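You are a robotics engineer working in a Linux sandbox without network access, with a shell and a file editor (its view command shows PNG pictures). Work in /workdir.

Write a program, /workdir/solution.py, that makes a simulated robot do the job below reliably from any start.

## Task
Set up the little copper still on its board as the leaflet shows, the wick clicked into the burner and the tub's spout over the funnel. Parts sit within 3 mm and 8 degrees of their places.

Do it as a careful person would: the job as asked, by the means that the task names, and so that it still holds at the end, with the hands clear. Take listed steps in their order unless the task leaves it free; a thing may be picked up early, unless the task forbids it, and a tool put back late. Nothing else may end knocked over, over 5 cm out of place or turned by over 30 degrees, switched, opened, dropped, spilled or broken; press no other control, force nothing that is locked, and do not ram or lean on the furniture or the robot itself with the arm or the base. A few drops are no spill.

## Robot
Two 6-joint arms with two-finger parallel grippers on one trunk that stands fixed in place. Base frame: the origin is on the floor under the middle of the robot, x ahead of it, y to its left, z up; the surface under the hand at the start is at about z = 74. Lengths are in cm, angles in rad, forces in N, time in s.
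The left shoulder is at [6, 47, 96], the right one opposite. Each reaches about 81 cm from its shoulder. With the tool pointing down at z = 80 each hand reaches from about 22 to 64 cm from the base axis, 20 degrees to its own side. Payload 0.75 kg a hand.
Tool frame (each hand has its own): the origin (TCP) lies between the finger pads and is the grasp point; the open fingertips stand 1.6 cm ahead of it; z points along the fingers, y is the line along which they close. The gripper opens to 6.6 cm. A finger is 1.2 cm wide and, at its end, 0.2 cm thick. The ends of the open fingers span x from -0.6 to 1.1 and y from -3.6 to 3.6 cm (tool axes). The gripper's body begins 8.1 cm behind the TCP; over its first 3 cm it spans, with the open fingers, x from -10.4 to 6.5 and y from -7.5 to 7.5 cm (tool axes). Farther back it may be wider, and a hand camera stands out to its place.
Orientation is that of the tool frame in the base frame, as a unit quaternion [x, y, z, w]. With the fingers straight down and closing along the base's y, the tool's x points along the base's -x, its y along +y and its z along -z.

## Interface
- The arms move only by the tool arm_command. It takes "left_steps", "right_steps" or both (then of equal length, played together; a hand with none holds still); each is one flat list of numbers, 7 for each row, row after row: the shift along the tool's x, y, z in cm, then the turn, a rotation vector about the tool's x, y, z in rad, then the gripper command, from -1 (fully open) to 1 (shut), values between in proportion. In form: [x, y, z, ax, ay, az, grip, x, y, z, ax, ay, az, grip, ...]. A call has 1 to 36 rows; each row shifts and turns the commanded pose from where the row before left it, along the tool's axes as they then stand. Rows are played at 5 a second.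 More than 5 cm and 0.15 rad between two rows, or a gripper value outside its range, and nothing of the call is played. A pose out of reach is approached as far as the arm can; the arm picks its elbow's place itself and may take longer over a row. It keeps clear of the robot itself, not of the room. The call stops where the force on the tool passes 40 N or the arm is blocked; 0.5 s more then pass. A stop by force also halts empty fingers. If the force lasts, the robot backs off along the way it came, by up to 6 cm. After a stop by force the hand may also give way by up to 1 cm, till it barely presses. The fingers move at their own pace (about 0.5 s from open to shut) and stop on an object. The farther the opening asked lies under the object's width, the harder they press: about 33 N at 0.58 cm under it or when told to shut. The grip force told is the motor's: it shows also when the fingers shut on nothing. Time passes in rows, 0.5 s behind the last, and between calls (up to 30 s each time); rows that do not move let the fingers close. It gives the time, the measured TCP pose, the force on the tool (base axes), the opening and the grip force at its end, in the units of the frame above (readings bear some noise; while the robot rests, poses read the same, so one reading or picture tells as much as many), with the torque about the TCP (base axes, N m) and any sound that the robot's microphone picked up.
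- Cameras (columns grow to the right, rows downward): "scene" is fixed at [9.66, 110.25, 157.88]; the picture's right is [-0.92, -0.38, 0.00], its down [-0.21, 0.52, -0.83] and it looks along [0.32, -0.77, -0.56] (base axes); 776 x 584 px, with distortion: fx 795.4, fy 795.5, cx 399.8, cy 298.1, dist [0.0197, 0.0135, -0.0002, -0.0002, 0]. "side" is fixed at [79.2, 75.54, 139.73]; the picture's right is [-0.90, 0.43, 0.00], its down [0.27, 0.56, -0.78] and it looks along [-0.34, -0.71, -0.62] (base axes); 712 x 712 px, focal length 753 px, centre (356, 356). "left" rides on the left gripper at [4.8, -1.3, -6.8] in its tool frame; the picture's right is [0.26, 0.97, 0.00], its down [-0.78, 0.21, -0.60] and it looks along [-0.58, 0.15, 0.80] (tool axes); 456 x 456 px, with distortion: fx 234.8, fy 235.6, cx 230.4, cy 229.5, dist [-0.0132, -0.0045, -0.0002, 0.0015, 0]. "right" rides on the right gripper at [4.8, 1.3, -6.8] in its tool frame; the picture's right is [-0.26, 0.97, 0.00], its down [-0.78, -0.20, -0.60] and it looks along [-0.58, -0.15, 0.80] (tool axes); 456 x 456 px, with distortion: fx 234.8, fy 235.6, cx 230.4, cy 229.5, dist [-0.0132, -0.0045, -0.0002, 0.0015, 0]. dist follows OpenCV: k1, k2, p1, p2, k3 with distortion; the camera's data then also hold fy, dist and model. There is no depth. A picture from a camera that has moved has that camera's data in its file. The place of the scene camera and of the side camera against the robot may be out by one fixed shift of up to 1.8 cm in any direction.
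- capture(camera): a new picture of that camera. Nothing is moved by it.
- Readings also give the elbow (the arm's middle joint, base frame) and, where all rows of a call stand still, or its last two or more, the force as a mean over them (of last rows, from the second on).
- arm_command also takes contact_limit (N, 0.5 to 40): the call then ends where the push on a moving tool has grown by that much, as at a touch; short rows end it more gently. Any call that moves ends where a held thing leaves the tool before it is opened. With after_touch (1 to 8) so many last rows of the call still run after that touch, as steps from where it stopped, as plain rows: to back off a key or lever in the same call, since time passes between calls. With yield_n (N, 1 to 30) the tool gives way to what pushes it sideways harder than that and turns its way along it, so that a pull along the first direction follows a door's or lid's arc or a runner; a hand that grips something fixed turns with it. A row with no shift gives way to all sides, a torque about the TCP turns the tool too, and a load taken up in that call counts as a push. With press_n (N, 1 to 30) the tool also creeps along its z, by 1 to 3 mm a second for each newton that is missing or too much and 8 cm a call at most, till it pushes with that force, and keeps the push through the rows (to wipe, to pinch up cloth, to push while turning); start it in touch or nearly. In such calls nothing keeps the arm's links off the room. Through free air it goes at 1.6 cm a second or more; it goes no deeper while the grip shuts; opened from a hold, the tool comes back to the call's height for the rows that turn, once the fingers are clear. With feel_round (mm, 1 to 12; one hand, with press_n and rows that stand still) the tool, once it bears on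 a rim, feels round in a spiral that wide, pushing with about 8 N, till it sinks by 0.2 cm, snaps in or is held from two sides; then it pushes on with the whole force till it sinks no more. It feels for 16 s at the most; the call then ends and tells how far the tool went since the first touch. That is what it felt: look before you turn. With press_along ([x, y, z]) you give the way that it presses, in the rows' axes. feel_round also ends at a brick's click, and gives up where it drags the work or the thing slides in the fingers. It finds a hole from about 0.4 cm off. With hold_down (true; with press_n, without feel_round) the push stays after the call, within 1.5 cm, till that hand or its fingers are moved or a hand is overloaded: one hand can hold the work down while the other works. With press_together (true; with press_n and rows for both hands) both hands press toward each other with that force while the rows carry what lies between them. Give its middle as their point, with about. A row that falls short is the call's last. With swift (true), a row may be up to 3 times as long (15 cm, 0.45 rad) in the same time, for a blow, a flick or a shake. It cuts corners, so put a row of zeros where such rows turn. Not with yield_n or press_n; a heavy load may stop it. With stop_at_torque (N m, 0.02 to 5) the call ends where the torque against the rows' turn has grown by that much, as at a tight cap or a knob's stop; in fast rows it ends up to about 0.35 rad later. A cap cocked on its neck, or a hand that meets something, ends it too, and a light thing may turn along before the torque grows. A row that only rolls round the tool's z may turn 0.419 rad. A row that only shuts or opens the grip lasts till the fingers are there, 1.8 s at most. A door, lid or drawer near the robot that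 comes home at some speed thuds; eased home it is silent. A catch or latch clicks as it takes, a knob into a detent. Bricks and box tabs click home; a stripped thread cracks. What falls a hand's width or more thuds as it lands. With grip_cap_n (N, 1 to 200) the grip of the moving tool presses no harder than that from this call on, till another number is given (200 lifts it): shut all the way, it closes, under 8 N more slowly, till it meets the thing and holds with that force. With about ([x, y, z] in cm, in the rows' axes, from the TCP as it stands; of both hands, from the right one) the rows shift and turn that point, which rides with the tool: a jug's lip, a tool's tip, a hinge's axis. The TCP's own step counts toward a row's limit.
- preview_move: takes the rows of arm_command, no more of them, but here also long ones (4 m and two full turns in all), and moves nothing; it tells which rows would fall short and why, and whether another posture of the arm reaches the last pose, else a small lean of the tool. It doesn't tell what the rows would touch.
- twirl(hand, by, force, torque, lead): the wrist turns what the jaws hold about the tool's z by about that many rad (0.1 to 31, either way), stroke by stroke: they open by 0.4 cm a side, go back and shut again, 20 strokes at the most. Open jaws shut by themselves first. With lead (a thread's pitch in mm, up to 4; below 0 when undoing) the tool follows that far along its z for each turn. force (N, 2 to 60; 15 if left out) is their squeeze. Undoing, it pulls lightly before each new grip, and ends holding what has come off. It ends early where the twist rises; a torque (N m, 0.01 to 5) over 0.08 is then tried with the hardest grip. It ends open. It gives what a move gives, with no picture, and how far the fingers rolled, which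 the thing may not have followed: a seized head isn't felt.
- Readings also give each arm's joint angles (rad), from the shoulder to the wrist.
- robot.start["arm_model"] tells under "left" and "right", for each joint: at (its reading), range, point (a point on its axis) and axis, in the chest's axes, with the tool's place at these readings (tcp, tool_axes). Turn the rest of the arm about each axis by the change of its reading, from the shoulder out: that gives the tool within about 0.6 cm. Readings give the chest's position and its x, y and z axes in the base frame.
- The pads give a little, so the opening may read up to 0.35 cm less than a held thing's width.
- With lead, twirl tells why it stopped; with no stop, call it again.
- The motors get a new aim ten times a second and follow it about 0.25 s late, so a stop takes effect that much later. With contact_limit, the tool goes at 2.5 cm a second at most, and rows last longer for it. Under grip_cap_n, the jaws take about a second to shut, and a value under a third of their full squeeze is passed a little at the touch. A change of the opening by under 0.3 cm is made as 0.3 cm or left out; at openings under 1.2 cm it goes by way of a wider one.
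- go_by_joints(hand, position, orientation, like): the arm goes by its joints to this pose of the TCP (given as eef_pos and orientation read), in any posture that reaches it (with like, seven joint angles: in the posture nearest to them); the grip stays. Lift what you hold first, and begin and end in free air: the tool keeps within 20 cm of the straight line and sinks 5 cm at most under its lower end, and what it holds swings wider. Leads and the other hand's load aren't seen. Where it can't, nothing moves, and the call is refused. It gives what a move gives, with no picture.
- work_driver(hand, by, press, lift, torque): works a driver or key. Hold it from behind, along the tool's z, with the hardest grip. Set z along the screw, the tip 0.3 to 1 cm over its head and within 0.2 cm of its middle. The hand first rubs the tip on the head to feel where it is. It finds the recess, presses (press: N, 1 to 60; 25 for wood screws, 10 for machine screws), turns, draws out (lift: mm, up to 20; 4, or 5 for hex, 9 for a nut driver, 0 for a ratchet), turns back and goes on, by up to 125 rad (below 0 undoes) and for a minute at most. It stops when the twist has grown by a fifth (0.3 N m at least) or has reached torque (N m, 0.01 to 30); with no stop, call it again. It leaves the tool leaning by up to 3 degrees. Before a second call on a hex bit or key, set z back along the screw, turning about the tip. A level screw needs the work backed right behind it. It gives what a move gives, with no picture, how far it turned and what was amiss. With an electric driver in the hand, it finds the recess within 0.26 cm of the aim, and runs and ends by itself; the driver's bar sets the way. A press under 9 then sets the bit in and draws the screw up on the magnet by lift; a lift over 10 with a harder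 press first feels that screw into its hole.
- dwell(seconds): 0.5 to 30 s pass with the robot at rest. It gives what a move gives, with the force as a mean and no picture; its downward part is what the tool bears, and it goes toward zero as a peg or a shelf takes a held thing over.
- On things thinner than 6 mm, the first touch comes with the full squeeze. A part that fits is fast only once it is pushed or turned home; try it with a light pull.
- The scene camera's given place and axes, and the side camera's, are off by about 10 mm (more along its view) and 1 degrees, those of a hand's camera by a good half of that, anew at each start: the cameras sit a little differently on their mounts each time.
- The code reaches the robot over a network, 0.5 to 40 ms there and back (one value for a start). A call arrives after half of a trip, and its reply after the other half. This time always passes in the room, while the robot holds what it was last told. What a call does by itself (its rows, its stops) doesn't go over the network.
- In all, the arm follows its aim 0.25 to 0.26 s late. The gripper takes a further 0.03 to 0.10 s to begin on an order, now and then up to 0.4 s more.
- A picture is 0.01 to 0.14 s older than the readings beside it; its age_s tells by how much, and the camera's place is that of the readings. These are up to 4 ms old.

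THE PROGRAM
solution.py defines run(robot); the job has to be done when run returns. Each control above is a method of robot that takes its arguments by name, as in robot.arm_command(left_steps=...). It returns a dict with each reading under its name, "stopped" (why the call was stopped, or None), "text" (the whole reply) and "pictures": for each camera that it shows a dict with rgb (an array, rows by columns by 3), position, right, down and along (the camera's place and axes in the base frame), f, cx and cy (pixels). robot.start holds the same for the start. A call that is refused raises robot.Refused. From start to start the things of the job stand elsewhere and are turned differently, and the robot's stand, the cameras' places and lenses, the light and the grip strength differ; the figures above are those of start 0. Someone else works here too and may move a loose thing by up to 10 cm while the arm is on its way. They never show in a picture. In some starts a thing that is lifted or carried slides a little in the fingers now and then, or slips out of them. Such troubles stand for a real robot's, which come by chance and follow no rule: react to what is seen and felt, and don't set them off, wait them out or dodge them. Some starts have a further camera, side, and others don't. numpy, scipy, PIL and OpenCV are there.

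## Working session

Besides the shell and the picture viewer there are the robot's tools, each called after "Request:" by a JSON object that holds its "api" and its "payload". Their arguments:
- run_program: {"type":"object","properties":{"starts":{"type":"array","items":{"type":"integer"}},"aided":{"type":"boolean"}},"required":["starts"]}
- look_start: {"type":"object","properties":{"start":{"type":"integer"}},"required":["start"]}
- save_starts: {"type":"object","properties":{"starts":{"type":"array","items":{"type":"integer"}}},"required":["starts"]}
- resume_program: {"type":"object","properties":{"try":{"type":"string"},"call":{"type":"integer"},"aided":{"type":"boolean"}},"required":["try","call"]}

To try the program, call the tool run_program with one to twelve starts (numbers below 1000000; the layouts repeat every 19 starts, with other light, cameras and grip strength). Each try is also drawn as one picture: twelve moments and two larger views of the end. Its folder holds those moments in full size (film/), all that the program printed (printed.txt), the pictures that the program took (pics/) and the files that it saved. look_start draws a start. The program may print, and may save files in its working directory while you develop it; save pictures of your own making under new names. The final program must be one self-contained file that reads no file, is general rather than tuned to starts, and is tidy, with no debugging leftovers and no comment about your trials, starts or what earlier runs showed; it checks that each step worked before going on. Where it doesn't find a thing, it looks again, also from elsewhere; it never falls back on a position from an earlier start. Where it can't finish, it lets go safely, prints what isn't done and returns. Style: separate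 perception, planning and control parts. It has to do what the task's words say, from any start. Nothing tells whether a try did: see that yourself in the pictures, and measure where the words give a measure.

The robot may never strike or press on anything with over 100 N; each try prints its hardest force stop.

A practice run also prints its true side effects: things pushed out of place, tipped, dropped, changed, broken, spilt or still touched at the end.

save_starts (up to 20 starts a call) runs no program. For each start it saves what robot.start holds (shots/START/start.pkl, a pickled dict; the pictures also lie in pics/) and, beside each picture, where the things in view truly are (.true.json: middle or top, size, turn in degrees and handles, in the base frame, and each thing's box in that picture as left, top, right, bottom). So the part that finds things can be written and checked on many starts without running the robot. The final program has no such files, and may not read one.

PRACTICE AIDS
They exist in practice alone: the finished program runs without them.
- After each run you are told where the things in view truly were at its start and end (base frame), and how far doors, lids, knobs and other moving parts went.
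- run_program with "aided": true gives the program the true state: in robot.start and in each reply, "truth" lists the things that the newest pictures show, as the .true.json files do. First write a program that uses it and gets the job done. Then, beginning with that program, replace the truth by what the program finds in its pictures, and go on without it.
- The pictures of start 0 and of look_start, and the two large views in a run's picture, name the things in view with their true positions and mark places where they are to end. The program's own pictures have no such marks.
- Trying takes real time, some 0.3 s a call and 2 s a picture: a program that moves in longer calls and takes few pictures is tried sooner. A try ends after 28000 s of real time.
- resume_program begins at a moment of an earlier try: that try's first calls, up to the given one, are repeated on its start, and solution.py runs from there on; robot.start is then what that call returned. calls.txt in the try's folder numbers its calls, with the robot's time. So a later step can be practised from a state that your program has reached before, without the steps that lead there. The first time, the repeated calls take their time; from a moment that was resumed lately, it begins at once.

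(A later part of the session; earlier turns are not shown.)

```bash
cd /workdir && cat src/i_plans.py
```

```text
# =====================================================================================
# Planning: how to hold a part, where to set it down on the way, and from where to look
# =====================================================================================

HOVER = 2.5
PITCHES = np.multiply.outer([1, -1], [0.1, 10, 20, 28, 36, 44, 52, 60, 75, 90, 105, 120, 133, 145, 160]).ravel() * DEG
TURNS = np.arange(0, 360, 10) * DEG
FAIR_COST = 6.5


def seat_pose(belief, seat):
    """Where a seat is now; the tub's points along the board, and the pipe's lies between its two sockets."""
    place = belief.pose(seat.base) @ seat.place
    if seat is SEATS["tub"]:
        return pose(place[:3, 3], belief.pose("board")[:3, :3])
    if seat is SEATS["pipe"]:
        short, long = apply(belief.pose("helmet"), (0, 0, 2.51)), apply(belief.pose("coil"), (0, 0, 7.21))
        return pose((short + long) / 2, rot_z(heading(long - short)))
    return place


def misplacement(name, goal, place):
    """The shift and the turn that would bring a part to a goal; a round part may be turned anyhow about its axis."""
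    if name in KEYED:
        return difference(goal, place)
    return np.r_[goal[:3, 3] - place[:3, 3], rot_log(rot_onto(goal[:3, 2], place[:3, 2]))]


def seat_error(belief, name, seat):
    return misplacement(name, seat_pose(belief, seat), belief.pose(name))


def sits_on(belief, name, seat):
    error = seat_error(belief, name, seat)
    return (np.linalg.norm(error[:2]) < 0.35 and -0.35 - seat.early < error[2] < 0.35
            and np.linalg.norm(error[3:5]) < 6 * DEG and abs(error[5]) < 4 * DEG)


def likely_poses(belief, name):
    """Where a lost thing may well be: in the holder, where it was last seen, or on its seat if it was lost there."""
    poses = [belief.pose("holder") @ IN_HOLDER[name]] if name in IN_HOLDER else []
    if name in belief.shape:
        poses.append(belief.pose(name))
        if name in SEATS and np.linalg.norm(seat_error(belief, name, SEATS[name])[:2]) < 2:
            poses.append(seat_pose(belief, SEATS[name]))
    return poses


def foreseen(belief, name):
    """The belief as it will be when this part's turn has come."""
    belief = belief.branch()
    for earlier, seat in takewhile(lambda item: item[0] != name, SEATS.items()):
        belief.add_thing(earlier, seat_pose(belief, seat))
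    return belief


def pull_to_plan(belief, name):
    """A small shift from a part's seat toward its place on the board, so that the seats' play does not add up."""
    offset = (seat_pose(foreseen(belief, name), SEATS[name]) - seat_pose(belief, SEATS[name]))[:3, 3] * (1, 1, 0)
    return unit(offset) * min(0.5 * np.linalg.norm(offset), 0.05)


class Site:
    """A pose of a part, and how well hands get at it there.

    depth is how far the part sits in its base, and rise is how far over the site a hand starts its way down.
    """

    def __init__(self, belief, name, place, depth=0.0, hold=None):
        self.name, self.place, self.belief, self.hold = name, place, belief.branch(), hold or HOLDS[name]
        self.belief.add_thing(name, place)
        self.opening = self.hold.release_opening if depth else self.hold.approach_opening
        self.way = place[:3, 2] if self.hold.wall else UP
        foot = apply(place, part_points(name))[:, 2].min()
        self.rise = max(CRUISE - foot, depth + HOVER + 1) + HOVER * (1 - self.way[2])

    def before(self, tools, distance):
        """Tool poses on the way to these: a hand comes from above, but gets at a wall along the part's axis."""
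        return shifted(tools, min(distance, HOVER) * self.way + max(distance - HOVER, 0) * UP)

    def rate(self, side, tools, eased=False):
        """What each tool pose costs, and its joints; eased limits are for a part that is in the hand already."""
        space = Space(self.belief, side, skip=[self.name])
        levels = np.array([space.linkage.solve(self.before(tools, gap)) for gap in (0, self.rise / 2, self.rise)])
        room = space.linkage.room(levels).min(0)
        fair = ((space.linkage.room(levels, eased).min(0) > 0.03) & (np.abs(levels[0] - levels[2]).max(1) < 1.3)
                & (tools[:, 2, 2] < -0.3) & (np.abs(tools[:, 2, 1]) < 0.55 + 0.15 * eased))
        spare, least = np.where(fair, 1.0, -1.0), -0.1 * eased
        checks = [(space, joints) for joints in levels]
        if not upright(self.place) and not eased:
            checks += [(Space(self.belief, side), space.linkage.solve(self.before(tools, gap)))
                       for gap in (1.2, 2.5, 4.5)]
        for space, joints in checks:
            free = spare > least
            if free.any():
                spare[free] = np.minimum(spare[free], space.clearance(joints[free], self.opening))
        lean = np.arctan2(-tools[:, 2, 0], -tools[:, 2, 2])
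        stretch = np.maximum(1.15 - np.minimum(levels[0][:, 2], levels[2][:, 2]), 0)
        cramp = 12 * np.maximum(0.28 - room, 0) + 30 * np.maximum(0.1 - room, 0)
        cost = (6 * np.maximum(0.45 - spare, 0) + cramp + (1 + 3 * (self.name in KEYED)) * stretch
                + 8 * np.abs(tools[:, 2, 1]) + 0.15 * (levels[0][:, 3] ** 2 + levels[0][:, 5] ** 2)
                + ((lean - self.hold.lean) / 0.6) ** 2)
        return np.where(spare > least, cost, np.inf), levels[0]

    @cached_property
    def grips(self):
        """Tool poses by pitch, wall and bearing; then their costs and their joints, for each hand.

        A grip moves a little toward the fingertips where these would touch the table.
        """
        tools = self.place @ part_grips(self.hold)
        tips = apply(tools, grid((-0.31, 0.69), (-self.opening / 2, self.opening / 2), [1.6]))[..., 2].min(-1)
        tools[..., 2, 3] += np.clip(TABLE + 0.22 - tips, 0, 0.15 if self.name == "wick" else 0.45)
        costs, joints = zip(*[self.rate(side, tools.reshape(-1, 4, 4)) for side in SIDES])
        costs = np.reshape(costs, (2, *tools.shape[:3])) + grip_costs(self.name, self.hold)
        for failed in self.belief.failed_grips.get(self.name, ()):
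            costs += 0.8 * (np.linalg.norm((tools - failed)[..., :3, :] * (1, 1, 1, 0.1), axis=(-1, -2)) < 0.6)
        return tools, costs, np.reshape(joints, (*costs.shape, 6))

    @property
    def least_cost(self):
        return self.grips[1].min()

    @property
    def best_side(self):
        return SIDES[self.grips[1].reshape(2, -1).min(1).argmin()]


@dataclass
class Column:
    """A hand's way down to a tool pose at which it holds a part at a site."""
    side: str
    tool: np.ndarray
    site: Site

    def postures(self, belief):
        """From the top to the bottom."""
        tools = [self.site.before(self.tool, share * self.site.rise) for share in (1, 0.5, 0)]
        return belief.linkage(self.side).solve(np.array(tools))

    @property
    def sight(self):
        """The level direction in which the hand's camera looks at the part."""
        return unit((self.tool[:3, 2] - self.tool[:3, 0]) * (1, 1, 0))

    def tool_now(self, belief):
        """The tool pose for the same hold on the part as it is now believed to be."""
        name, planned = self.site.name, self.site.place
        return nudged(planned, misplacement(name, belief.pose(name), planned)) @ inverse(planned) @ self.tool


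def seat_site(belief, name, seat, hold=None):
    return Site(belief, name, shifted(seat_pose(belief, seat), seat.early * UP), seat.depth, hold)


@cache
def part_grips(hold):
    """Tool poses in a part's frame: by pitch, by skew or by the wall that is taken, and by bearing."""
    pitch, wall, skew, bearing = grid(PITCHES, (-1, 1) if hold.wall else (0,), hold.skews, TURNS).T
    axes = rot_z(bearing) @ rot_about(0, skew) @ tool_axes(0, pitch)
    height = hold.tip + hold.reach * np.abs(np.cos(pitch)) + 0.5 * np.abs(np.sin(pitch))
    contact = (hold.x, 0, 0) + np.outer(height, UP) + hold.radius * wall[:, None] * axes[..., 1]
    return pose(contact - axes @ (0.19, 0, 1.6 - hold.reach), axes).reshape(len(PITCHES), -1, len(TURNS), 4, 4)


@cache
def grip_costs(name, hold):
    """A skewed grip costs a little; one in which the hand does not keep clear of the part itself is ruled out."""
    hand, signs, pads = hand_points("left")

    def keep_clear(grips):
        points = apply(grips, hand + np.outer(signs, (0, hold.width / 2 + 0.3, 0)))
        near = np.linalg.norm(points, axis=-1) < 13
        gaps = np.full(near.shape, np.inf)
        gaps[near] = distance_to(SHAPES[name], points[near])
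        return (gaps > pads).all(1)

    skew = np.arcsin(np.clip(part_grips(hold)[..., 2, 1], -1, 1))
    clear = in_batches(keep_clear, part_grips(hold).reshape(-1, 4, 4)).reshape(skew.shape)
    return np.where(clear, np.abs(np.sin(2 * skew)) + 0.5 * np.abs(skew), np.inf)


def best_transfer(start, goal):
    """The cost and the column of the cheapest grip that suits both sites; a round part may turn on the way."""
    (tools, first, joints), (_, second, later) = start.grips, goal.grips
    costs = first[..., None] + second[..., None, :] + 0.4 * effort(joints[..., None, :], later[..., None, :, :])
    if start.name in KEYED:
        costs = np.where(np.eye(len(TURNS), dtype=bool), costs, np.inf)
    side, *grip, _ = np.unravel_index(costs.argmin(), costs.shape)
    return costs.min(), Column(SIDES[side], tools[tuple(grip)], start)


def plan_press(belief):
    """The column down which the fingertips come onto the wick's collar, astride of its thin top."""
    site = Site(belief, "wick", belief.pose("wick"), hold=WICK_ASTRIDE)
    tools, costs, _ = site.grips
    if np.isinf(costs.min()):
        raise Trouble("no hand can press the wick")
    side, *grip = np.unravel_index(costs.argmin(), costs.shape)
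    return Column(SIDES[side], tools[tuple(grip)], site)


def drop_columns(belief, name, hold, seat):
    """The columns down which a held part can go onto a seat as it lies in the hand now, and their costs; best first."""
    side, site = belief.parent[name], seat_site(belief, name, seat, hold)
    if seat.base is None:
        site = Site(belief, name, shifted(site.place, 0.25 * UP), hold=hold)
    turns = TURNS[:1] if name in KEYED else TURNS
    tools = site.place @ pose(rotation=rot_z(turns)) @ inverse(belief.value[name])
    costs, joints = site.rate(side, tools, eased=True)
    costs += 0.4 * effort(joints, belief.joints[side])
    if np.isinf(costs.min()):
        raise Trouble(f"the {name} cannot be set down there as it is held")
    order = np.argsort(costs)[:np.isfinite(costs).sum()]
    return [(costs[index], Column(side, tools[index], site)) for index in order[spaced(rot_z(turns[order])[:, 0], 0.4)]]


def plan_drop(belief, name, hold, seat):
    return drop_columns(belief, name, hold, seat)[0][1]


def watch_wishes(belief, column, seat):
    """What the other hand's camera is asked to see while a part goes down a column."""
    return dict(target=seat_pose(belief, seat)[:3, 3] + seat.depth * UP, subjects=[column.site.name, seat.base],
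                busy=column.postures(belief), across=column.sight)


def plan_watched_drop(belief, name, hold, seat):
    """The column to a seat that suits both the hand that holds the part and the camera that watches it."""
    if seat.base is None:
        return plan_drop(belief, name, hold, seat)
    least, chosen = np.inf, None
    for cost, column in drop_columns(belief, name, hold, seat)[:5]:
        if cost + 2.5 < least:
            view = plan_view(belief, other_side(column.side), **watch_wishes(belief, column, seat))[0]
            if cost + min(view, 9) < least:
                least, chosen = cost + min(view, 9), column
    return chosen


def free_spots(beliefs, name, sides):
    """Bare places on the table, those first that lie handy for these arms."""
    taken = np.vstack([apply(belief.pose(other), part_points(other))[:, :2] for belief in beliefs
                       for other in belief.things() if other != name and belief.root(other) not in SIDES])
    spots = grid(np.arange(28.0, 66, 2), np.arange(-46.0, 56, 2))
    radius = np.percentile(np.linalg.norm(part_points(name)[:, :2], axis=1), 90)
    gap = cKDTree(taken).query(spots)[0] - radius
    cost = 0.7 * np.maximum(7 - gap, 0) + 0.02 * np.linalg.norm(spots - beliefs[0].pose(name)[:2, 3], axis=1)
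    for side in sides:
        reach = np.linalg.norm(spots - Linkage.nominal(side).base[:2, 3], axis=1)
        cost += np.maximum(np.abs(reach - 42) - 7, 0) / 4 + np.maximum(reach - 68, 0) / 2
    usable = (gap > 1) & (beliefs[0].inland(spots) > radius + 2.5)
    return thinned(spots[usable][np.argsort(cost[usable])], 5)


def with_room(beliefs, name, seats):
    """Those of the seats at which a part keeps clear of the other things and of the table's edge."""
    def has_room(belief, seat):
        points = apply(seat_pose(belief, seat), part_points(name))
        obstacles = Space(belief, "left", skip=[name, seat.base]).obstacles
        return belief.inland(points).min() > 1.5 and spare_room(points[None], np.ones(len(points)), obstacles)[0] > 0

    return [seat for seat in seats if all(has_room(belief, seat) for belief in beliefs)]


def table_seats(beliefs, name, spots, attitude):
    """Seats on the table for a part that is tilted like this, turned every way about the upright."""
    turns = TURNS[:1] if upright(attitude) and name not in KEYED else TURNS[::4]
    rest = on_table(name, attitude[None, :3, :3])[0]
    seats = [Seat(None, pose((*spot, 0), rot_z(turn)) @ rest) for spot in spots for turn in turns]
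    return with_room(beliefs, name, seats)


def standing_seats(beliefs, name, spots):
    """Seats on which a part can wait upright."""
    if name == "pipe":
        return with_room(beliefs, name, PIPE_ASKEW)
    post = [THERMOMETER_POST] * (name == "thermometer" and not sits_on(beliefs[0], name, THERMOMETER_POST))
    return [] if name == "wick" else post + table_seats(beliefs, name, spots, pose())


def lying_seats(beliefs, name, spots):
    """Seats on which a part lies on its side; the top-heavy ones lie aslant, unless they come from upside down."""
    rise = 0.5 if name in ("funnel", "thermometer") and beliefs[0].pose(name)[2, 2] > -0.3 else 0.2
    return table_seats(beliefs, name, spots, min(resting_poses(name), key=lambda rest: abs(rest[2, 2] - rise)))


def plan_refuge(belief, name, hold, blind=False):
    """A free place for a held part: standing, lying, or just as it hangs in the hand, which is all that works blind."""
    where = [belief], name, free_spots([belief], name, [belief.parent[name]])[:8]
    steady = [] if blind else standing_seats(*where) + lying_seats(*where)
    for seat in steady + table_seats(*where, belief.pose(name)):
        with suppress(Trouble):
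            plan_drop(belief, name, hold, seat)
            return seat
    raise Trouble(f"there is no place to set the {name} down")


@dataclass
class Move:
    """A part is taken at the foot of a column, and brought to a seat."""
    name: str
    column: Column
    seat: Seat


def present_site(belief, name):
    """Where a part is now; a small one that lies awkwardly is taken anyhow."""
    site = Site(belief, name, belief.pose(name))
    if name in ANYHOW and site.least_cost > (3 if name == "wick" else 2 * FAIR_COST) and not upright(site.place):
        return Site(belief, name, site.place, hold=ANYHOW[name])
    return site


def best_stop(start, goals, seats, then, to_beat, suits=lambda site: True):
    """The move to that one of the seats from which the part gets on to a goal most easily, if it beats a cost."""
    belief, name, move = start.belief, start.name, None
    for seat in seats if np.isfinite(start.least_cost) else ():
        later = seat_site(then, name, seat)
        second = min(best_transfer(later, goal)[0] for goal in goals)
        if 1 + second < to_beat:
            stop = seat_site(belief, name, seat, start.hold)
            first, column = best_transfer(start, stop)
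            if 1 + first < to_beat and suits(stop):
                to_beat, move = 1 + max(first, second), Move(name, column, seat)
        if to_beat < FAIR_COST - 1:
            break
    return move


def plan_stopover(belief, then, name, to_beat, suits=lambda site: True):
    """A move to a place from which the part gets to its own seat more easily, once things stand as in then.

    The less handy spots are tried only if there is no other way.
    """
    start, goal = present_site(belief, name), seat_site(then, name, SEATS[name])
    spots, move = free_spots([belief, then], name, {start.best_side, goal.best_side}), None
    for some in (spots[:8], spots[8:18])[:1 + np.isinf(to_beat)]:
        where = [belief, then], name, some
        seats = standing_seats(*where) + ([] if start.place[2, 2] > 0.9 else lying_seats(*where))
        move = move or best_stop(start, [goal], seats, then, to_beat, suits)
    return move


def first_stop(start, seats):
    """The move to the first of these seats that the part can be brought to."""
    for seat in seats if np.isfinite(start.least_cost) else ():
        cost, column = best_transfer(start, seat_site(start.belief, start.name, seat))
        if cost < 2 * FAIR_COST:
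            return Move(start.name, column, seat)
    return None


def plan_righting(belief, name):
    """A move that gets a fallen part onto its foot, if need be aslant, or lays it so that the next move can.

    Failing that, the part is only fetched to a handier place.
    """
    start = present_site(belief, name)
    where = [belief], name, free_spots([belief], name, [start.best_side])[:8]
    seats = standing_seats(*where)[:18]
    if name in ROCKS_UPRIGHT:
        seats += table_seats(*where, pose(rotation=rot_y(20 * DEG)))[:27]
    move = first_stop(start, seats)
    if move is None and seats:
        move = best_stop(start, [seat_site(belief, name, seat) for seat in seats], lying_seats(*where), belief, np.inf)
    handier = takewhile(lambda seat: np.linalg.norm((seat.place - start.place)[:2, 3]) > 4,
                        table_seats(*where, start.place))
    return move or first_stop(start, handier)


def plan_unblocking(belief, name, others):
    """A move for one of the other parts that keeps the hands from this one."""
    def freed(belief):
        return present_site(belief, name).least_cost < 5

    for other in sorted(others, key=lambda other: np.linalg.norm((belief.pose(other) - belief.pose(name))[:3, 3]))[:3]:
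        without = belief.branch()
        without.forget(other)
        if freed(without) and not freed(belief):
            move = plan_stopover(belief, foreseen(belief, other), other, np.inf, lambda site: freed(site.belief))
            if move:
                return move
    return None


def plan_detour(belief, then, name, cost):
    """A move to a stop that beats the cost of the direct way; a fallen part that has none is righted first."""
    move = plan_stopover(belief, then, name, cost) if cost > FAIR_COST else None
    if move is None and np.isinf(cost) and not upright(belief.pose(name)):
        return plan_righting(belief, name)
    return move


def plan_clearing(belief, names):
    """A move for one of these later parts, if it has fallen over or if the growing still would wall it in."""
    for name in (name for name in names if name != "wick"):
        then, move = foreseen(belief, name), None
        later = Site(then, name, belief.pose(name))
        if not upright(later.place):
            move = plan_detour(belief, then, name, best_transfer(later, seat_site(then, name, SEATS[name]))[0])
        elif name != "pipe" and np.linalg.norm(later.place[:2, 3] - belief.pose("board")[:2, 3]) < 30:
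            if later.least_cost > 3.5 and later.least_cost > Site(belief, name, later.place).least_cost + 1.5:
                move = plan_stopover(belief, then, name, later.least_cost + 2)
        if move:
            return move
    return None


def plan_move(belief, todo):
    """The next move on the way to seating the first of these parts."""
    name, *later = todo
    move = plan_clearing(belief, later)
    if move:
        return move
    cost, column = best_transfer(Site(belief, name, belief.pose(name)), seat_site(belief, name, SEATS[name]))
    move = plan_detour(belief, belief, name, cost)
    if move is None and np.isinf(cost):
        move = plan_unblocking(belief, name, later)
        if move is None:
            raise Trouble(f"no hand can bring the {name} to its place")
    return move or Move(name, column, SEATS[name])


def plan_view(belief, side, target, subjects, busy=(), across=None, distance=20.0, slope=0.55):
    """The cost and the joints of a free, slanting view of a point, best at a right angle to across.

    busy lists the postures of the other arm that must stay free; in the last one it may hide the point.
    """
    dice, linkage, mount = np.random.default_rng(0), belief.linkage(side), belief.value[side, "camera"][:3, 3]
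    bearing, pitch, aside, stretch = dice.uniform((-np.pi, -0.1, 0.15, 0.8), (np.pi, 0.9, 0.55, 1.7), (6000, 4)).T
    axes = tool_axes(bearing, pitch)
    sights = np.einsum("nij,nj->ni", axes, unit(np.c_[-np.sin(aside), np.full(6000, -mount[1] / 9), np.cos(aside)]))
    eyes = target - distance * stretch[:, None] * sights
    joints = linkage.solve(pose(eyes - axes @ mount, axes))
    room = linkage.room(joints)
    costs = (6 * (stretch - 0.9) ** 2 + ((np.arcsin(-sights[:, 2]) - slope) / 0.3) ** 2 + 8 * np.maximum(0.3 - room, 0)
             + 0.15 * (joints[:, 3] ** 2 + joints[:, 5] ** 2) + 0.5 * effort(joints, belief.joints[side]))
    if across is not None:
        costs += 4 * np.cos(heading(sights) - heading(across)) ** 2
    costs[(room < 0.06) | (eyes[:, 2] < CRUISE + 3)] = np.inf
    space, seen = Space(belief, side, busy), belief.branch()
    if len(busy):
        seen.joints[other_side(side)] = busy[-1]
    solids = seen.solids(skip=[name for name in seen.bodies() if name in subjects or name[0] == side])
    points = target + grid(*[(-1.5, 0, 1.5)] * 2, (0, 1))
    best, chosen = np.inf, None
    for batch in np.argsort(costs)[:min(480, np.isfinite(costs).sum()) // 24 * 24].reshape(-1, 24):
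        if costs[batch[0]] > best:
            break
        for index in batch[space.clearance(joints[batch], OPEN, floor=CRUISE - 1.5) > 0.8]:
            if costs[index] < best:
                offsets = points - eyes[index]
                hidden = cast(solids, eyes[index], unit(offsets))[0] < np.linalg.norm(offsets, axis=1) - 2.5
                best, chosen = min((best, chosen), (costs[index] + 10 * hidden.mean(), index), key=lambda pair: pair[0])
    return best, None if chosen is None else joints[chosen]


class Survey:
    """Chooses views from above, each of which shows as much as it can of what has not been seen well."""

    SPOTS = grid(np.arange(26.0, 72, 2.5), np.arange(-47.0, 64, 2.5), [TABLE + 1.5])

    def __init__(self, seed=0):
        self.seen, self.dice = np.zeros(len(self.SPOTS)), np.random.default_rng(seed)

    def sight(self, belief, side):
        """How well the hand's camera sees each spot, from 0 to 1."""
        view = belief.pose((side, "camera"))
        local, rays = apply(inverse(view), self.SPOTS), self.SPOTS - view[:3, 3]
        ranges = np.linalg.norm(rays, axis=1)
        plain = (np.abs(local[:, :2]) < 0.9 * local[:, 2:]).all(1) & (ranges < 60)
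        plain[plain] = cast(belief.solids(skip=[(side, "palm")]), view[:3, 3], unit(rays[plain]))[0] > ranges[plain]
        wide = cv2.blur(plain.reshape(len(np.unique(self.SPOTS[:, 0])), -1).astype(float), (3, 3)).ravel()
        return wide ** 3 * np.minimum(40 / ranges, 1) ** 2

    def note(self, belief, side):
        self.seen += self.sight(belief, side)

    def next_view(self, belief, side):
        """The joints and the opening for the next picture, or None."""
        x, y, z, bearing, pitch = self.dice.uniform((32, 4, 100, -0.8, -0.3), (52, 56, 108, 0.8, 0.45), (150, 5)).T
        space, trial = Space(belief, side, [belief.joints[other_side(side)]]), belief.branch()
        postures = space.linkage.solve(pose(np.c_[x, -space.linkage.sign * y, z], tool_axes(bearing, pitch)))
        postures = postures[(space.linkage.room(postures) > 0.05) & (space.clearance(postures, OPEN) > 1.5)][:60]

        def worth(view):
            trial.move_arm(side, *view)
            return self.sight(trial, side) @ np.exp(-1.5 * self.seen) * (1 - 0.1 * effort(view[0], belief.joints[side]))

        return max(zip(postures, self.dice.choice([1.0, 3.5, OPEN], len(postures))), key=worth, default=None)
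```

```bash
cd /workdir && cat src/k_rig.py src/l_skills.py
```

```text
# =====================================================================================
# Control: both arms with their cameras, moving about and looking
# =====================================================================================

ALIKE = ("thermometer", "sieve", "funnel")


class Rig:
    """Keeps the belief in step with the arms; doubted lists the things that did not show where they should."""

    def __init__(self, robot):
        self.robot, self.belief, self.mounts = robot, Belief(), {}
        self.arms = {side: Arm(robot, side) for side in SIDES}
        self.doubted, self.searches, self.times_sought = set(), -1, Counter()
        for side, arm in self.arms.items():
            self.mounts[side] = inverse(arm.tool) @ Picture(side, robot.start["pictures"][side]).told
            self.belief.add_arm(side, arm.joints, self.mounts[side])
            with self.moving(side):
                arm.restate_aim()

    @contextmanager
    def moving(self, side):
        """Lends out an arm, and tells the belief afterwards where it has got to."""
        try:
            yield self.arms[side]
        finally:
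            self.belief.move_arm(side, self.arms[side].joints, self.arms[side].width)

    def held(self, side):
        return next((name for name in self.belief.things() if self.belief.parent[name] == side), None)

    def picture(self, side):
        picture = Picture(side, self.robot.capture(camera=side)["pictures"][side])
        with self.moving(side) as arm:
            arm.refine(picture.told @ inverse(self.mounts[side]))
        picture.arms = {name: (arm.joints, arm.width) for name, arm in self.arms.items()}
        return picture

    def look(self, sides, watched):
        """Updates the belief from these cameras; returns each thing's best score."""
        scores = track(self.belief, [self.picture(side) for side in sides], watched)
        self.doubted = {name for name in self.doubted | set(scores)
                        if scores.get(name, 0) < (SURE if name in self.doubted else 0.5)}
        return scores

    def glide(self, side, tool, pace=0.5):
        """Moves the tool along a straight line, as far as the arm reaches."""
        linkage, start = self.belief.linkage(side), self.belief.pose(side)
        step = difference(tool, start)
        path = linkage.solve(nudged(start, np.linspace(0, step, int(np.linalg.norm(step) / 2.5) + 2)[1:]))
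        path = list(takewhile(lambda joints: linkage.room(joints, eased=True) > -0.03, path))
        if path:
            with self.moving(side) as arm:
                arm.follow(path, pace)

    def rise(self, side, least=0.0):
        """Lifts a hand, and what it holds, straight up out of the things around it."""
        space, tool, width = Space(self.belief, side), self.belief.pose(side), self.arms[side].width
        heights = max(least, CRUISE - space.lowest(self.belief.joints[side][None], width)[0]) + np.arange(10)
        spare = space.clearance(space.linkage.solve(shifted(tool, np.outer(heights, UP))), width)
        height = heights[np.argmax(spare >= min(0.4, spare.max()))]
        if height > 0.8:
            self.glide(side, shifted(tool, height * UP))

    def travel(self, side, postures, opening=None):
        """Goes to the first of these postures; the other arm makes way if it is near any of them."""
        other = other_side(side)
        self.rise(side)
        if Space(self.belief, side).crowded(postures, self.belief.joints[other]):
            self.park(other)
        try:
            self._route(side, postures[0], opening)
        except NoWay:
            self.park(other)
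            self._route(side, postures[0], opening)

    def _route(self, side, goal, opening):
        space = Space(self.belief, side, [self.belief.joints[other_side(side)]])
        with self.moving(side) as arm:
            path = space.route(arm.joints, goal, max(arm.width, opening or 0))
            if opening is not None:
                arm.grip = grip_for(opening)
            arm.follow(path, 0.7)

    def park(self, side):
        linkage = self.arms[side].linkage
        joints = linkage.solve(pose((30, -40 * linkage.sign, 103), tool_axes(0, 0.1)))
        if effort(joints, self.arms[side].joints) > 0.05:
            self.rise(side)
            self._route(side, joints, None)

    def take_view(self, side, target, subjects, **wishes):
        """Brings a free hand's camera to a view of a point; tells whether there is one."""
        busy = [self.belief.joints[other_side(side)], *wishes.pop("busy", [])]
        joints = None if self.held(side) else plan_view(self.belief, side, target, subjects, busy, **wishes)[1]
        if joints is None:
            return False
        try:
            self.rise(side)
            self._route(side, joints, OPEN)
        except NoWay:
            return False
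        return True

    def new_survey(self):
        """Each search gets views of its own."""
        self.searches += 1
        return Survey(self.searches)

    def survey(self, plan, count=5):
        """Pictures of the table from above, by the free hands."""
        pictures = []
        for side in (side for side in SIDES if not self.held(side)):
            self.park(other_side(side))
            for _ in range(count):
                view = plan.next_view(self.belief, side)
                if view:
                    self.travel(side, view[0][None], view[1])
                    pictures.append(self.picture(side))
                    plan.note(self.belief, side)
        return pictures

    def vantages(self, name, distance):
        """Brings a camera to one side of a thing, then to another; yields the hand whose camera is there.

        A thing that lies is seen from higher up, and broadside first, so that both its ends show.
        """
        place, count = self.belief.pose(name), 0
        target, (across, slope) = place[:3, 3], (None, 0.55) if upright(place) else (place[:3, 2], 0.9)
        sides = sorted(SIDES, key=lambda side: np.linalg.norm(Linkage.nominal(side).base[:3, 3] - target))
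        for side in (sides[0], sides[0], sides[1], sides[1]):
            if count < 2 and not self.held(side):
                self.park(other_side(side))
                if self.take_view(side, target, [name], across=across, distance=distance, slope=slope):
                    across, count = target - self.belief.pose((side, "camera"))[:3, 3], count + 1
                    yield side

    def still_there(self, name):
        """Whether a closer look shows a thing about where it is believed to be."""
        return any(self.look([side], [name]).get(name, 0) > 0.6 for side in self.vantages(name, 20))

    def search(self, pictures, names, **options):
        """Looks for things in earlier pictures; returns those that were not found."""
        found = find_things(self.belief, pictures, {name: likely_poses(self.belief, name) for name in names}, **options)
        for side, arm in self.arms.items():
            self.belief.move_arm(side, arm.joints, arm.width)
        self.doubted -= set(found)
        return [name for name in names if name not in found]

    def find_lost(self, names):
        """Finds those of these things again that are in doubt and stand on the table; returns them."""
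        lost = [name for name in names if name in self.doubted and self.belief.parent.get(name) is None]
        for name in lost:
            self.find_again(name)
        return lost

    def find_near(self, name):
        """Looks for a thing where it was last seen, then around there; tells whether it was found."""
        pictures = []
        for distance in (16, 28):
            pictures += [self.picture(side) for side in self.vantages(name, distance)]
            if pictures and not self.search(pictures, [name], tipped=True, nearby=True):
                return True
        return False

    def find_again(self, name):
        """Looks for a thing near its last place, then all over the table; if it lies, it gets a closer look.

        Every third search for the same thing begins with the whole table, in case the finds nearby were false.
        """
        self.times_sought[name] += 1
        if name in self.belief.shape and self.times_sought[name] % 3 and self.find_near(name):
            return
        plan = self.new_survey()
        for _ in range(2):
            if not self.search(self.survey(plan, 4), [name], tipped=True):
                if upright(self.belief.pose(name)) or self.find_near(name):
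                    return
        self.doubted.add(name)
        raise Trouble(f"the {name} is not to be found")

# =====================================================================================
# Control: taking a part, setting it down and pressing the wick home
# =====================================================================================


class Handler:
    """The hands' skills; each looks whether it has worked, and raises Trouble if not."""

    SETTLED = (0.07, 0.07, 0.02, 0.004, 0.004, 0.03)
    ON_TABLE = (0.3, 0.3, 0.02, 0.004, 0.004, 0.05)
    HIGH = 0.25
    # The soft arms drift a little toward the robot's middle as they go down.
    DRIFT = {"left": (0, -0.03, 0), "right": (0, 0.03, 0)}
    # Offsets to try after a miss: along the hand camera's sight, which it judges worst, and across it.
    RETRIES = [(0, 0), (0.15, 0), (-0.15, 0), (0, 0.1), (0, -0.1), (0.3, 0), (-0.3, 0)]

    def __init__(self, rig):
        self.rig, self.belief, self.holds = rig, rig.belief, {}

    def inch(self, side, step, tip=(0, 0, 0), tolerance=0.045):
        with self.rig.moving(side) as arm:
            arm.inch(step, tip, tolerance)

    def slide(self, side, shift):
        with self.rig.moving(side) as arm:
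            arm.slide(shift)

    def draw_back(self, side, way=UP):
        self.rig.glide(side, shifted(self.belief.pose(side), HOVER * way), 0.12)

    def set_opening(self, side, opening, force=200.0):
        with self.rig.moving(side) as arm:
            arm.set_opening(opening, force)
        self.belief.loosen((side, "slack"), Belief.SLACK)

    def confirm(self, sides, name, must_show=True):
        """Looks whether a thing, and what it rests on, are where they are believed to be."""
        scores = self.rig.look(sides, [name, self.belief.root(name)])
        shown = [scores[link] for link in self.belief.chain(name) if link in scores]
        if max(shown, default=not must_show) < SURE:
            self.rig.doubted.add(self.belief.root(name))
        if self.belief.root(name) in self.rig.doubted or scores.get(name, 1) < 0.5:
            raise Trouble(f"the {name} is not where it was believed to be")

    def approach(self, column):
        """Brings the open fingers to about a centimetre over their hold, looking all the way."""
        rig, belief, side, site = self.rig, self.belief, column.side, column.site
        rig.travel(side, column.postures(belief), site.hold.approach_opening)
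        for height in ((site.rise + HOVER) / 2, HOVER):
            self.confirm([side], site.name, must_show=False)
            if np.linalg.norm(belief.pose(site.name)[:3, 3] - site.place[:3, 3]) > 1.5:
                raise Trouble(f"the {site.name} has moved")
            rig.glide(side, site.before(column.tool_now(belief), height))
        self.confirm([side], site.name)
        for attempt in range(3):
            step = difference(site.before(column.tool_now(belief), 1.2 - 0.2 * attempt), belief.pose(side))
            if attempt == 0 or np.linalg.norm(step[:2]) > 0.1:
                self.inch(side, step * np.repeat([1, attempt == 0], 3), tolerance=0.08)
                self.confirm([side], site.name)

    def pick(self, column):
        """Grips a part at the foot of a column and lifts it."""
        rig, belief, side, name, hold = self.rig, self.belief, column.side, column.site.name, column.site.hold
        if not upright(belief.pose(name)):
            jolt(belief, name, 0.2)
        self.approach(column)
        for _ in range(3):
            gap = (belief.pose(side) - column.tool_now(belief))[:3, 3] @ column.site.way
            if gap > 0.08:
                self.slide(side, -gap * column.site.way)
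                rig.look([side], [name])
        self.set_opening(side, 0, hold.force)
        if not -hold.play < rig.arms[side].width - hold.width < 0.3:
            self.set_opening(side, hold.approach_opening)
            rig.doubted.add(name)
            raise Trouble(f"the fingers did not close on the {name} as they should")
        self.holds[side] = hold
        belief.hand_over(name, side)
        jolt(belief, name, 0.1)
        self.draw_back(side)
        self.check_hold(name, [side], 0.1)
        rig.rise(side, column.site.rise - HOVER)

    def press_wick(self):
        """Pushes on the wick's collar with the fingertips; tells whether it clicked."""
        column = plan_press(self.belief)
        self.approach(column)
        self.set_opening(column.side, WICK_ASTRIDE.width)
        with self.rig.moving(column.side) as arm:
            clicked = arm.press_until_click()
        self.belief.loosen((column.side, "slack"), Belief.SLACK)
        for name in self.belief.chain("wick"):
            jolt(self.belief, name, 0.05)
        return clicked

    def check_hold(self, name, sides, size):
        """Measures how a part lies in the hand, where it may have slid by about size."""
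        belief, side = self.belief, self.belief.parent[name]
        hold, width = self.holds[side], self.rig.arms[side].width
        for size in (size, 0.25) if width > hold.width - hold.play - 0.15 else ():
            jolt(belief, name, size)
            scores = self.rig.look(sides, [name])
            pads = apply(inverse(belief.value[name]), grid([0.19], (-width / 2 - 0.08, width / 2 + 0.08), [1.3]))
            seen = scores.get(name, 0) >= SURE and (name != "tub" or scores.get("spout", 1) > 0.6)
            if seen and distance_to(SHAPES[name], pads).max() < 0.4:
                return
        raise Trouble(f"the {name} has slipped")

    def recover(self, side):
        """Lifts a hand clear after a trouble; a part that it no longer holds properly is given up."""
        rig, name = self.rig, self.rig.held(side)
        if name:
            try:
                self.check_hold(name, [side], 0.25)
            except Trouble:
                self.give_up(name)
        if not rig.held(side) and rig.arms[side].grip == 1:
            self.set_opening(side, rig.arms[side].width + 1.2)
        rig.rise(side)

    def give_up(self, name):
        """Lowers a part that may still be in the fingers onto a free place by touch, and counts it as lost."""
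        rig, belief, side = self.rig, self.belief, self.belief.parent[name]
        hold = self.holds[side]
        if rig.arms[side].width > (hold.wall / 3 or min(hold.radius - 0.3, hold.width - hold.play)):
            with suppress(Trouble):
                column = plan_drop(belief, name, hold, plan_refuge(belief, name, hold, blind=True))
                rig.travel(side, column.postures(belief))
                rig.glide(side, shifted(column.tool, 3 * UP))
            gap = apply(belief.pose(name), part_points(name))[:, 2].min() - TABLE
            with suppress(Trouble), rig.moving(side) as arm:
                arm.slide(-(gap + 0.3) * UP, contact_limit=8)
        belief.add_thing(name, belief.pose(name), np.ones(6))
        rig.doubted.add(name)

    def place(self, name, seat):
        """Brings a held part to a seat, watched by both cameras, and lets it go there."""
        rig, belief, side = self.rig, self.belief, self.belief.parent[name]
        column = plan_watched_drop(belief, name, self.holds[side], seat)
        rig.travel(side, column.postures(belief))
        sides = [side]
        if seat.base:
            if rig.take_view(other_side(side), **watch_wishes(belief, column, seat)):
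                sides.insert(0, other_side(side))
            self.confirm(sides, seat.base)
        self.check_hold(name, sides, 0.1)
        pull = pull_to_plan(belief, name) if seat is SEATS[name] else np.zeros(3)
        for bias in (pull, *np.array(self.RETRIES) @ (column.sight, np.cross(UP, column.sight))):
            if self.insert(name, seat, sides, bias - self.DRIFT[side]):
                return self.release(name, seat, sides, column.site)
        raise Trouble(f"the {name} does not go into its place")

    def lacking(self, name, seat, goal):
        """The shift that would bring a held part to an offset from its seat."""
        return seat_error(self.belief, name, seat)[:3] + goal

    def steer(self, name, seat, sides, goal, turn=False):
        """Brings a held part to an offset from its seat, through free air, and looks."""
        belief, side = self.belief, self.belief.parent[name]
        step = seat_error(belief, name, seat) + np.r_[goal, 0, 0, 0]
        step[3:] *= turn and np.linalg.norm(step[3:]) > (0.008 if name == "pipe" else 0.015)
        tool = nudged(belief.pose(name), step) @ inverse(belief.value[name])
        if goal[2] > seat.depth + 2:
            self.rig.glide(side, tool)
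        else:
            move = difference(tool, belief.pose(side)) * np.repeat([1, step[3:].any()], 3)
            self.inch(side, move, belief.value[name][:3, 3], 0.1 if turn else 0.045)
        jolt(belief, name, 0.02)
        self.rig.look(sides, [name])

    def lower(self, name, seat, sides, goal, caught=False):
        """Lowers a held part toward an offset from its seat, where it may touch, and looks.

        A part that has caught on a rim is led a little past the middle, to make up for the joints' friction.
        """
        belief, side = self.belief, self.belief.parent[name]
        shift = self.lacking(name, seat, goal)
        if caught:
            shift = np.r_[shift[:2] + min(np.linalg.norm(shift[:2]), 0.08) * unit(shift[:2]), 0.6 * shift[2]]
        self.slide(side, shift if caught or np.linalg.norm(shift[:2]) > 0.12 else shift * UP)
        jolt(belief, name, 0.06)
        belief.loosen((side, "slack"), 0.5 * Belief.SLACK)
        for support in belief.chain(seat.base):
            jolt(belief, support, 0.02)
        self.rig.look(sides, [name])

    def insert(self, name, seat, sides, bias):
        """Lines a part up over its seat and lowers it; tells whether it went in."""
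        self.steer(name, seat, sides, bias + (seat.depth + HOVER) * UP, turn=True)
        self.steer(name, seat, sides, bias + (seat.depth + 1.3) * UP, turn=True)
        for tolerance in (0.055, 0.06, 0.065, 0.07, 0.08):
            gap = -self.lacking(name, seat, 0)[2] - seat.depth
            self.steer(name, seat, sides, bias + (seat.depth + (min(gap, 0.8) if gap > 0.45 else 0.8)) * UP)
            if np.linalg.norm(self.lacking(name, seat, bias)[:2]) < (tolerance if seat.base else 0.3):
                break
        if seat.base is None:
            return self.touch_down(name, seat, sides)
        end = seat.early or -0.15
        for height in [*np.arange(seat.depth - 0.5, end + 0.4, -1.5), end]:
            slack = 0.8 if end < height < seat.depth - 1 else self.HIGH
            for attempt in range(3):
                self.lower(name, seat, sides, bias + height * UP, caught=attempt > 0)
                if -self.lacking(name, seat, 0)[2] < max(height, 0) + slack:
                    break
            else:
                return False
        return True

    def touch_down(self, name, seat, sides):
        """Lowers a part onto the table until it sinks no more."""
        self.lower(name, seat, sides, -0.15 * UP)
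        for _ in range(5):
            height = -self.lacking(name, seat, 0)[2]
            self.lower(name, seat, sides, (height - 0.35) * UP)
            if height + self.lacking(name, seat, 0)[2] < 0.12:
                return height < 0.8
        return False

    def release(self, name, seat, sides, site):
        """Opens the fingers, takes the hand away and looks whether the part stays."""
        belief, side = self.belief, self.belief.parent[name]
        belief.hand_over(name, seat.base)
        self.set_opening(side, self.holds[side].release_opening)
        belief.shake(name, (0.1, 0.1, 0.1 + seat.early / 2, 0.025, 0.025, 0.025))
        self.rig.look(sides, [name])
        self.draw_back(side, site.way)
        jolt(belief, name, 0.05)
        self.confirm(sides, name)
        self.rig.rise(side, site.rise - HOVER)
        self.settle(name, seat)

    def settle(self, name, seat):
        """Checks that a part sits on its seat, and tells the belief that it rests there."""
        belief, error = self.belief, seat_error(self.belief, name, seat) * (0, 0, not seat.early, 1, 1, 0)
        if not (sits_on(belief, name, seat) if seat.base else np.linalg.norm(error * (1, 1, 1, 3, 3, 3)) < 0.8):
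            belief.hand_over(name, None)
            raise Trouble(f"the {name} does not sit in its place")
        spread = self.SETTLED if seat.base else self.ON_TABLE
        belief.add_thing(name, nudged(belief.pose(name), error), spread, seat.base)
```

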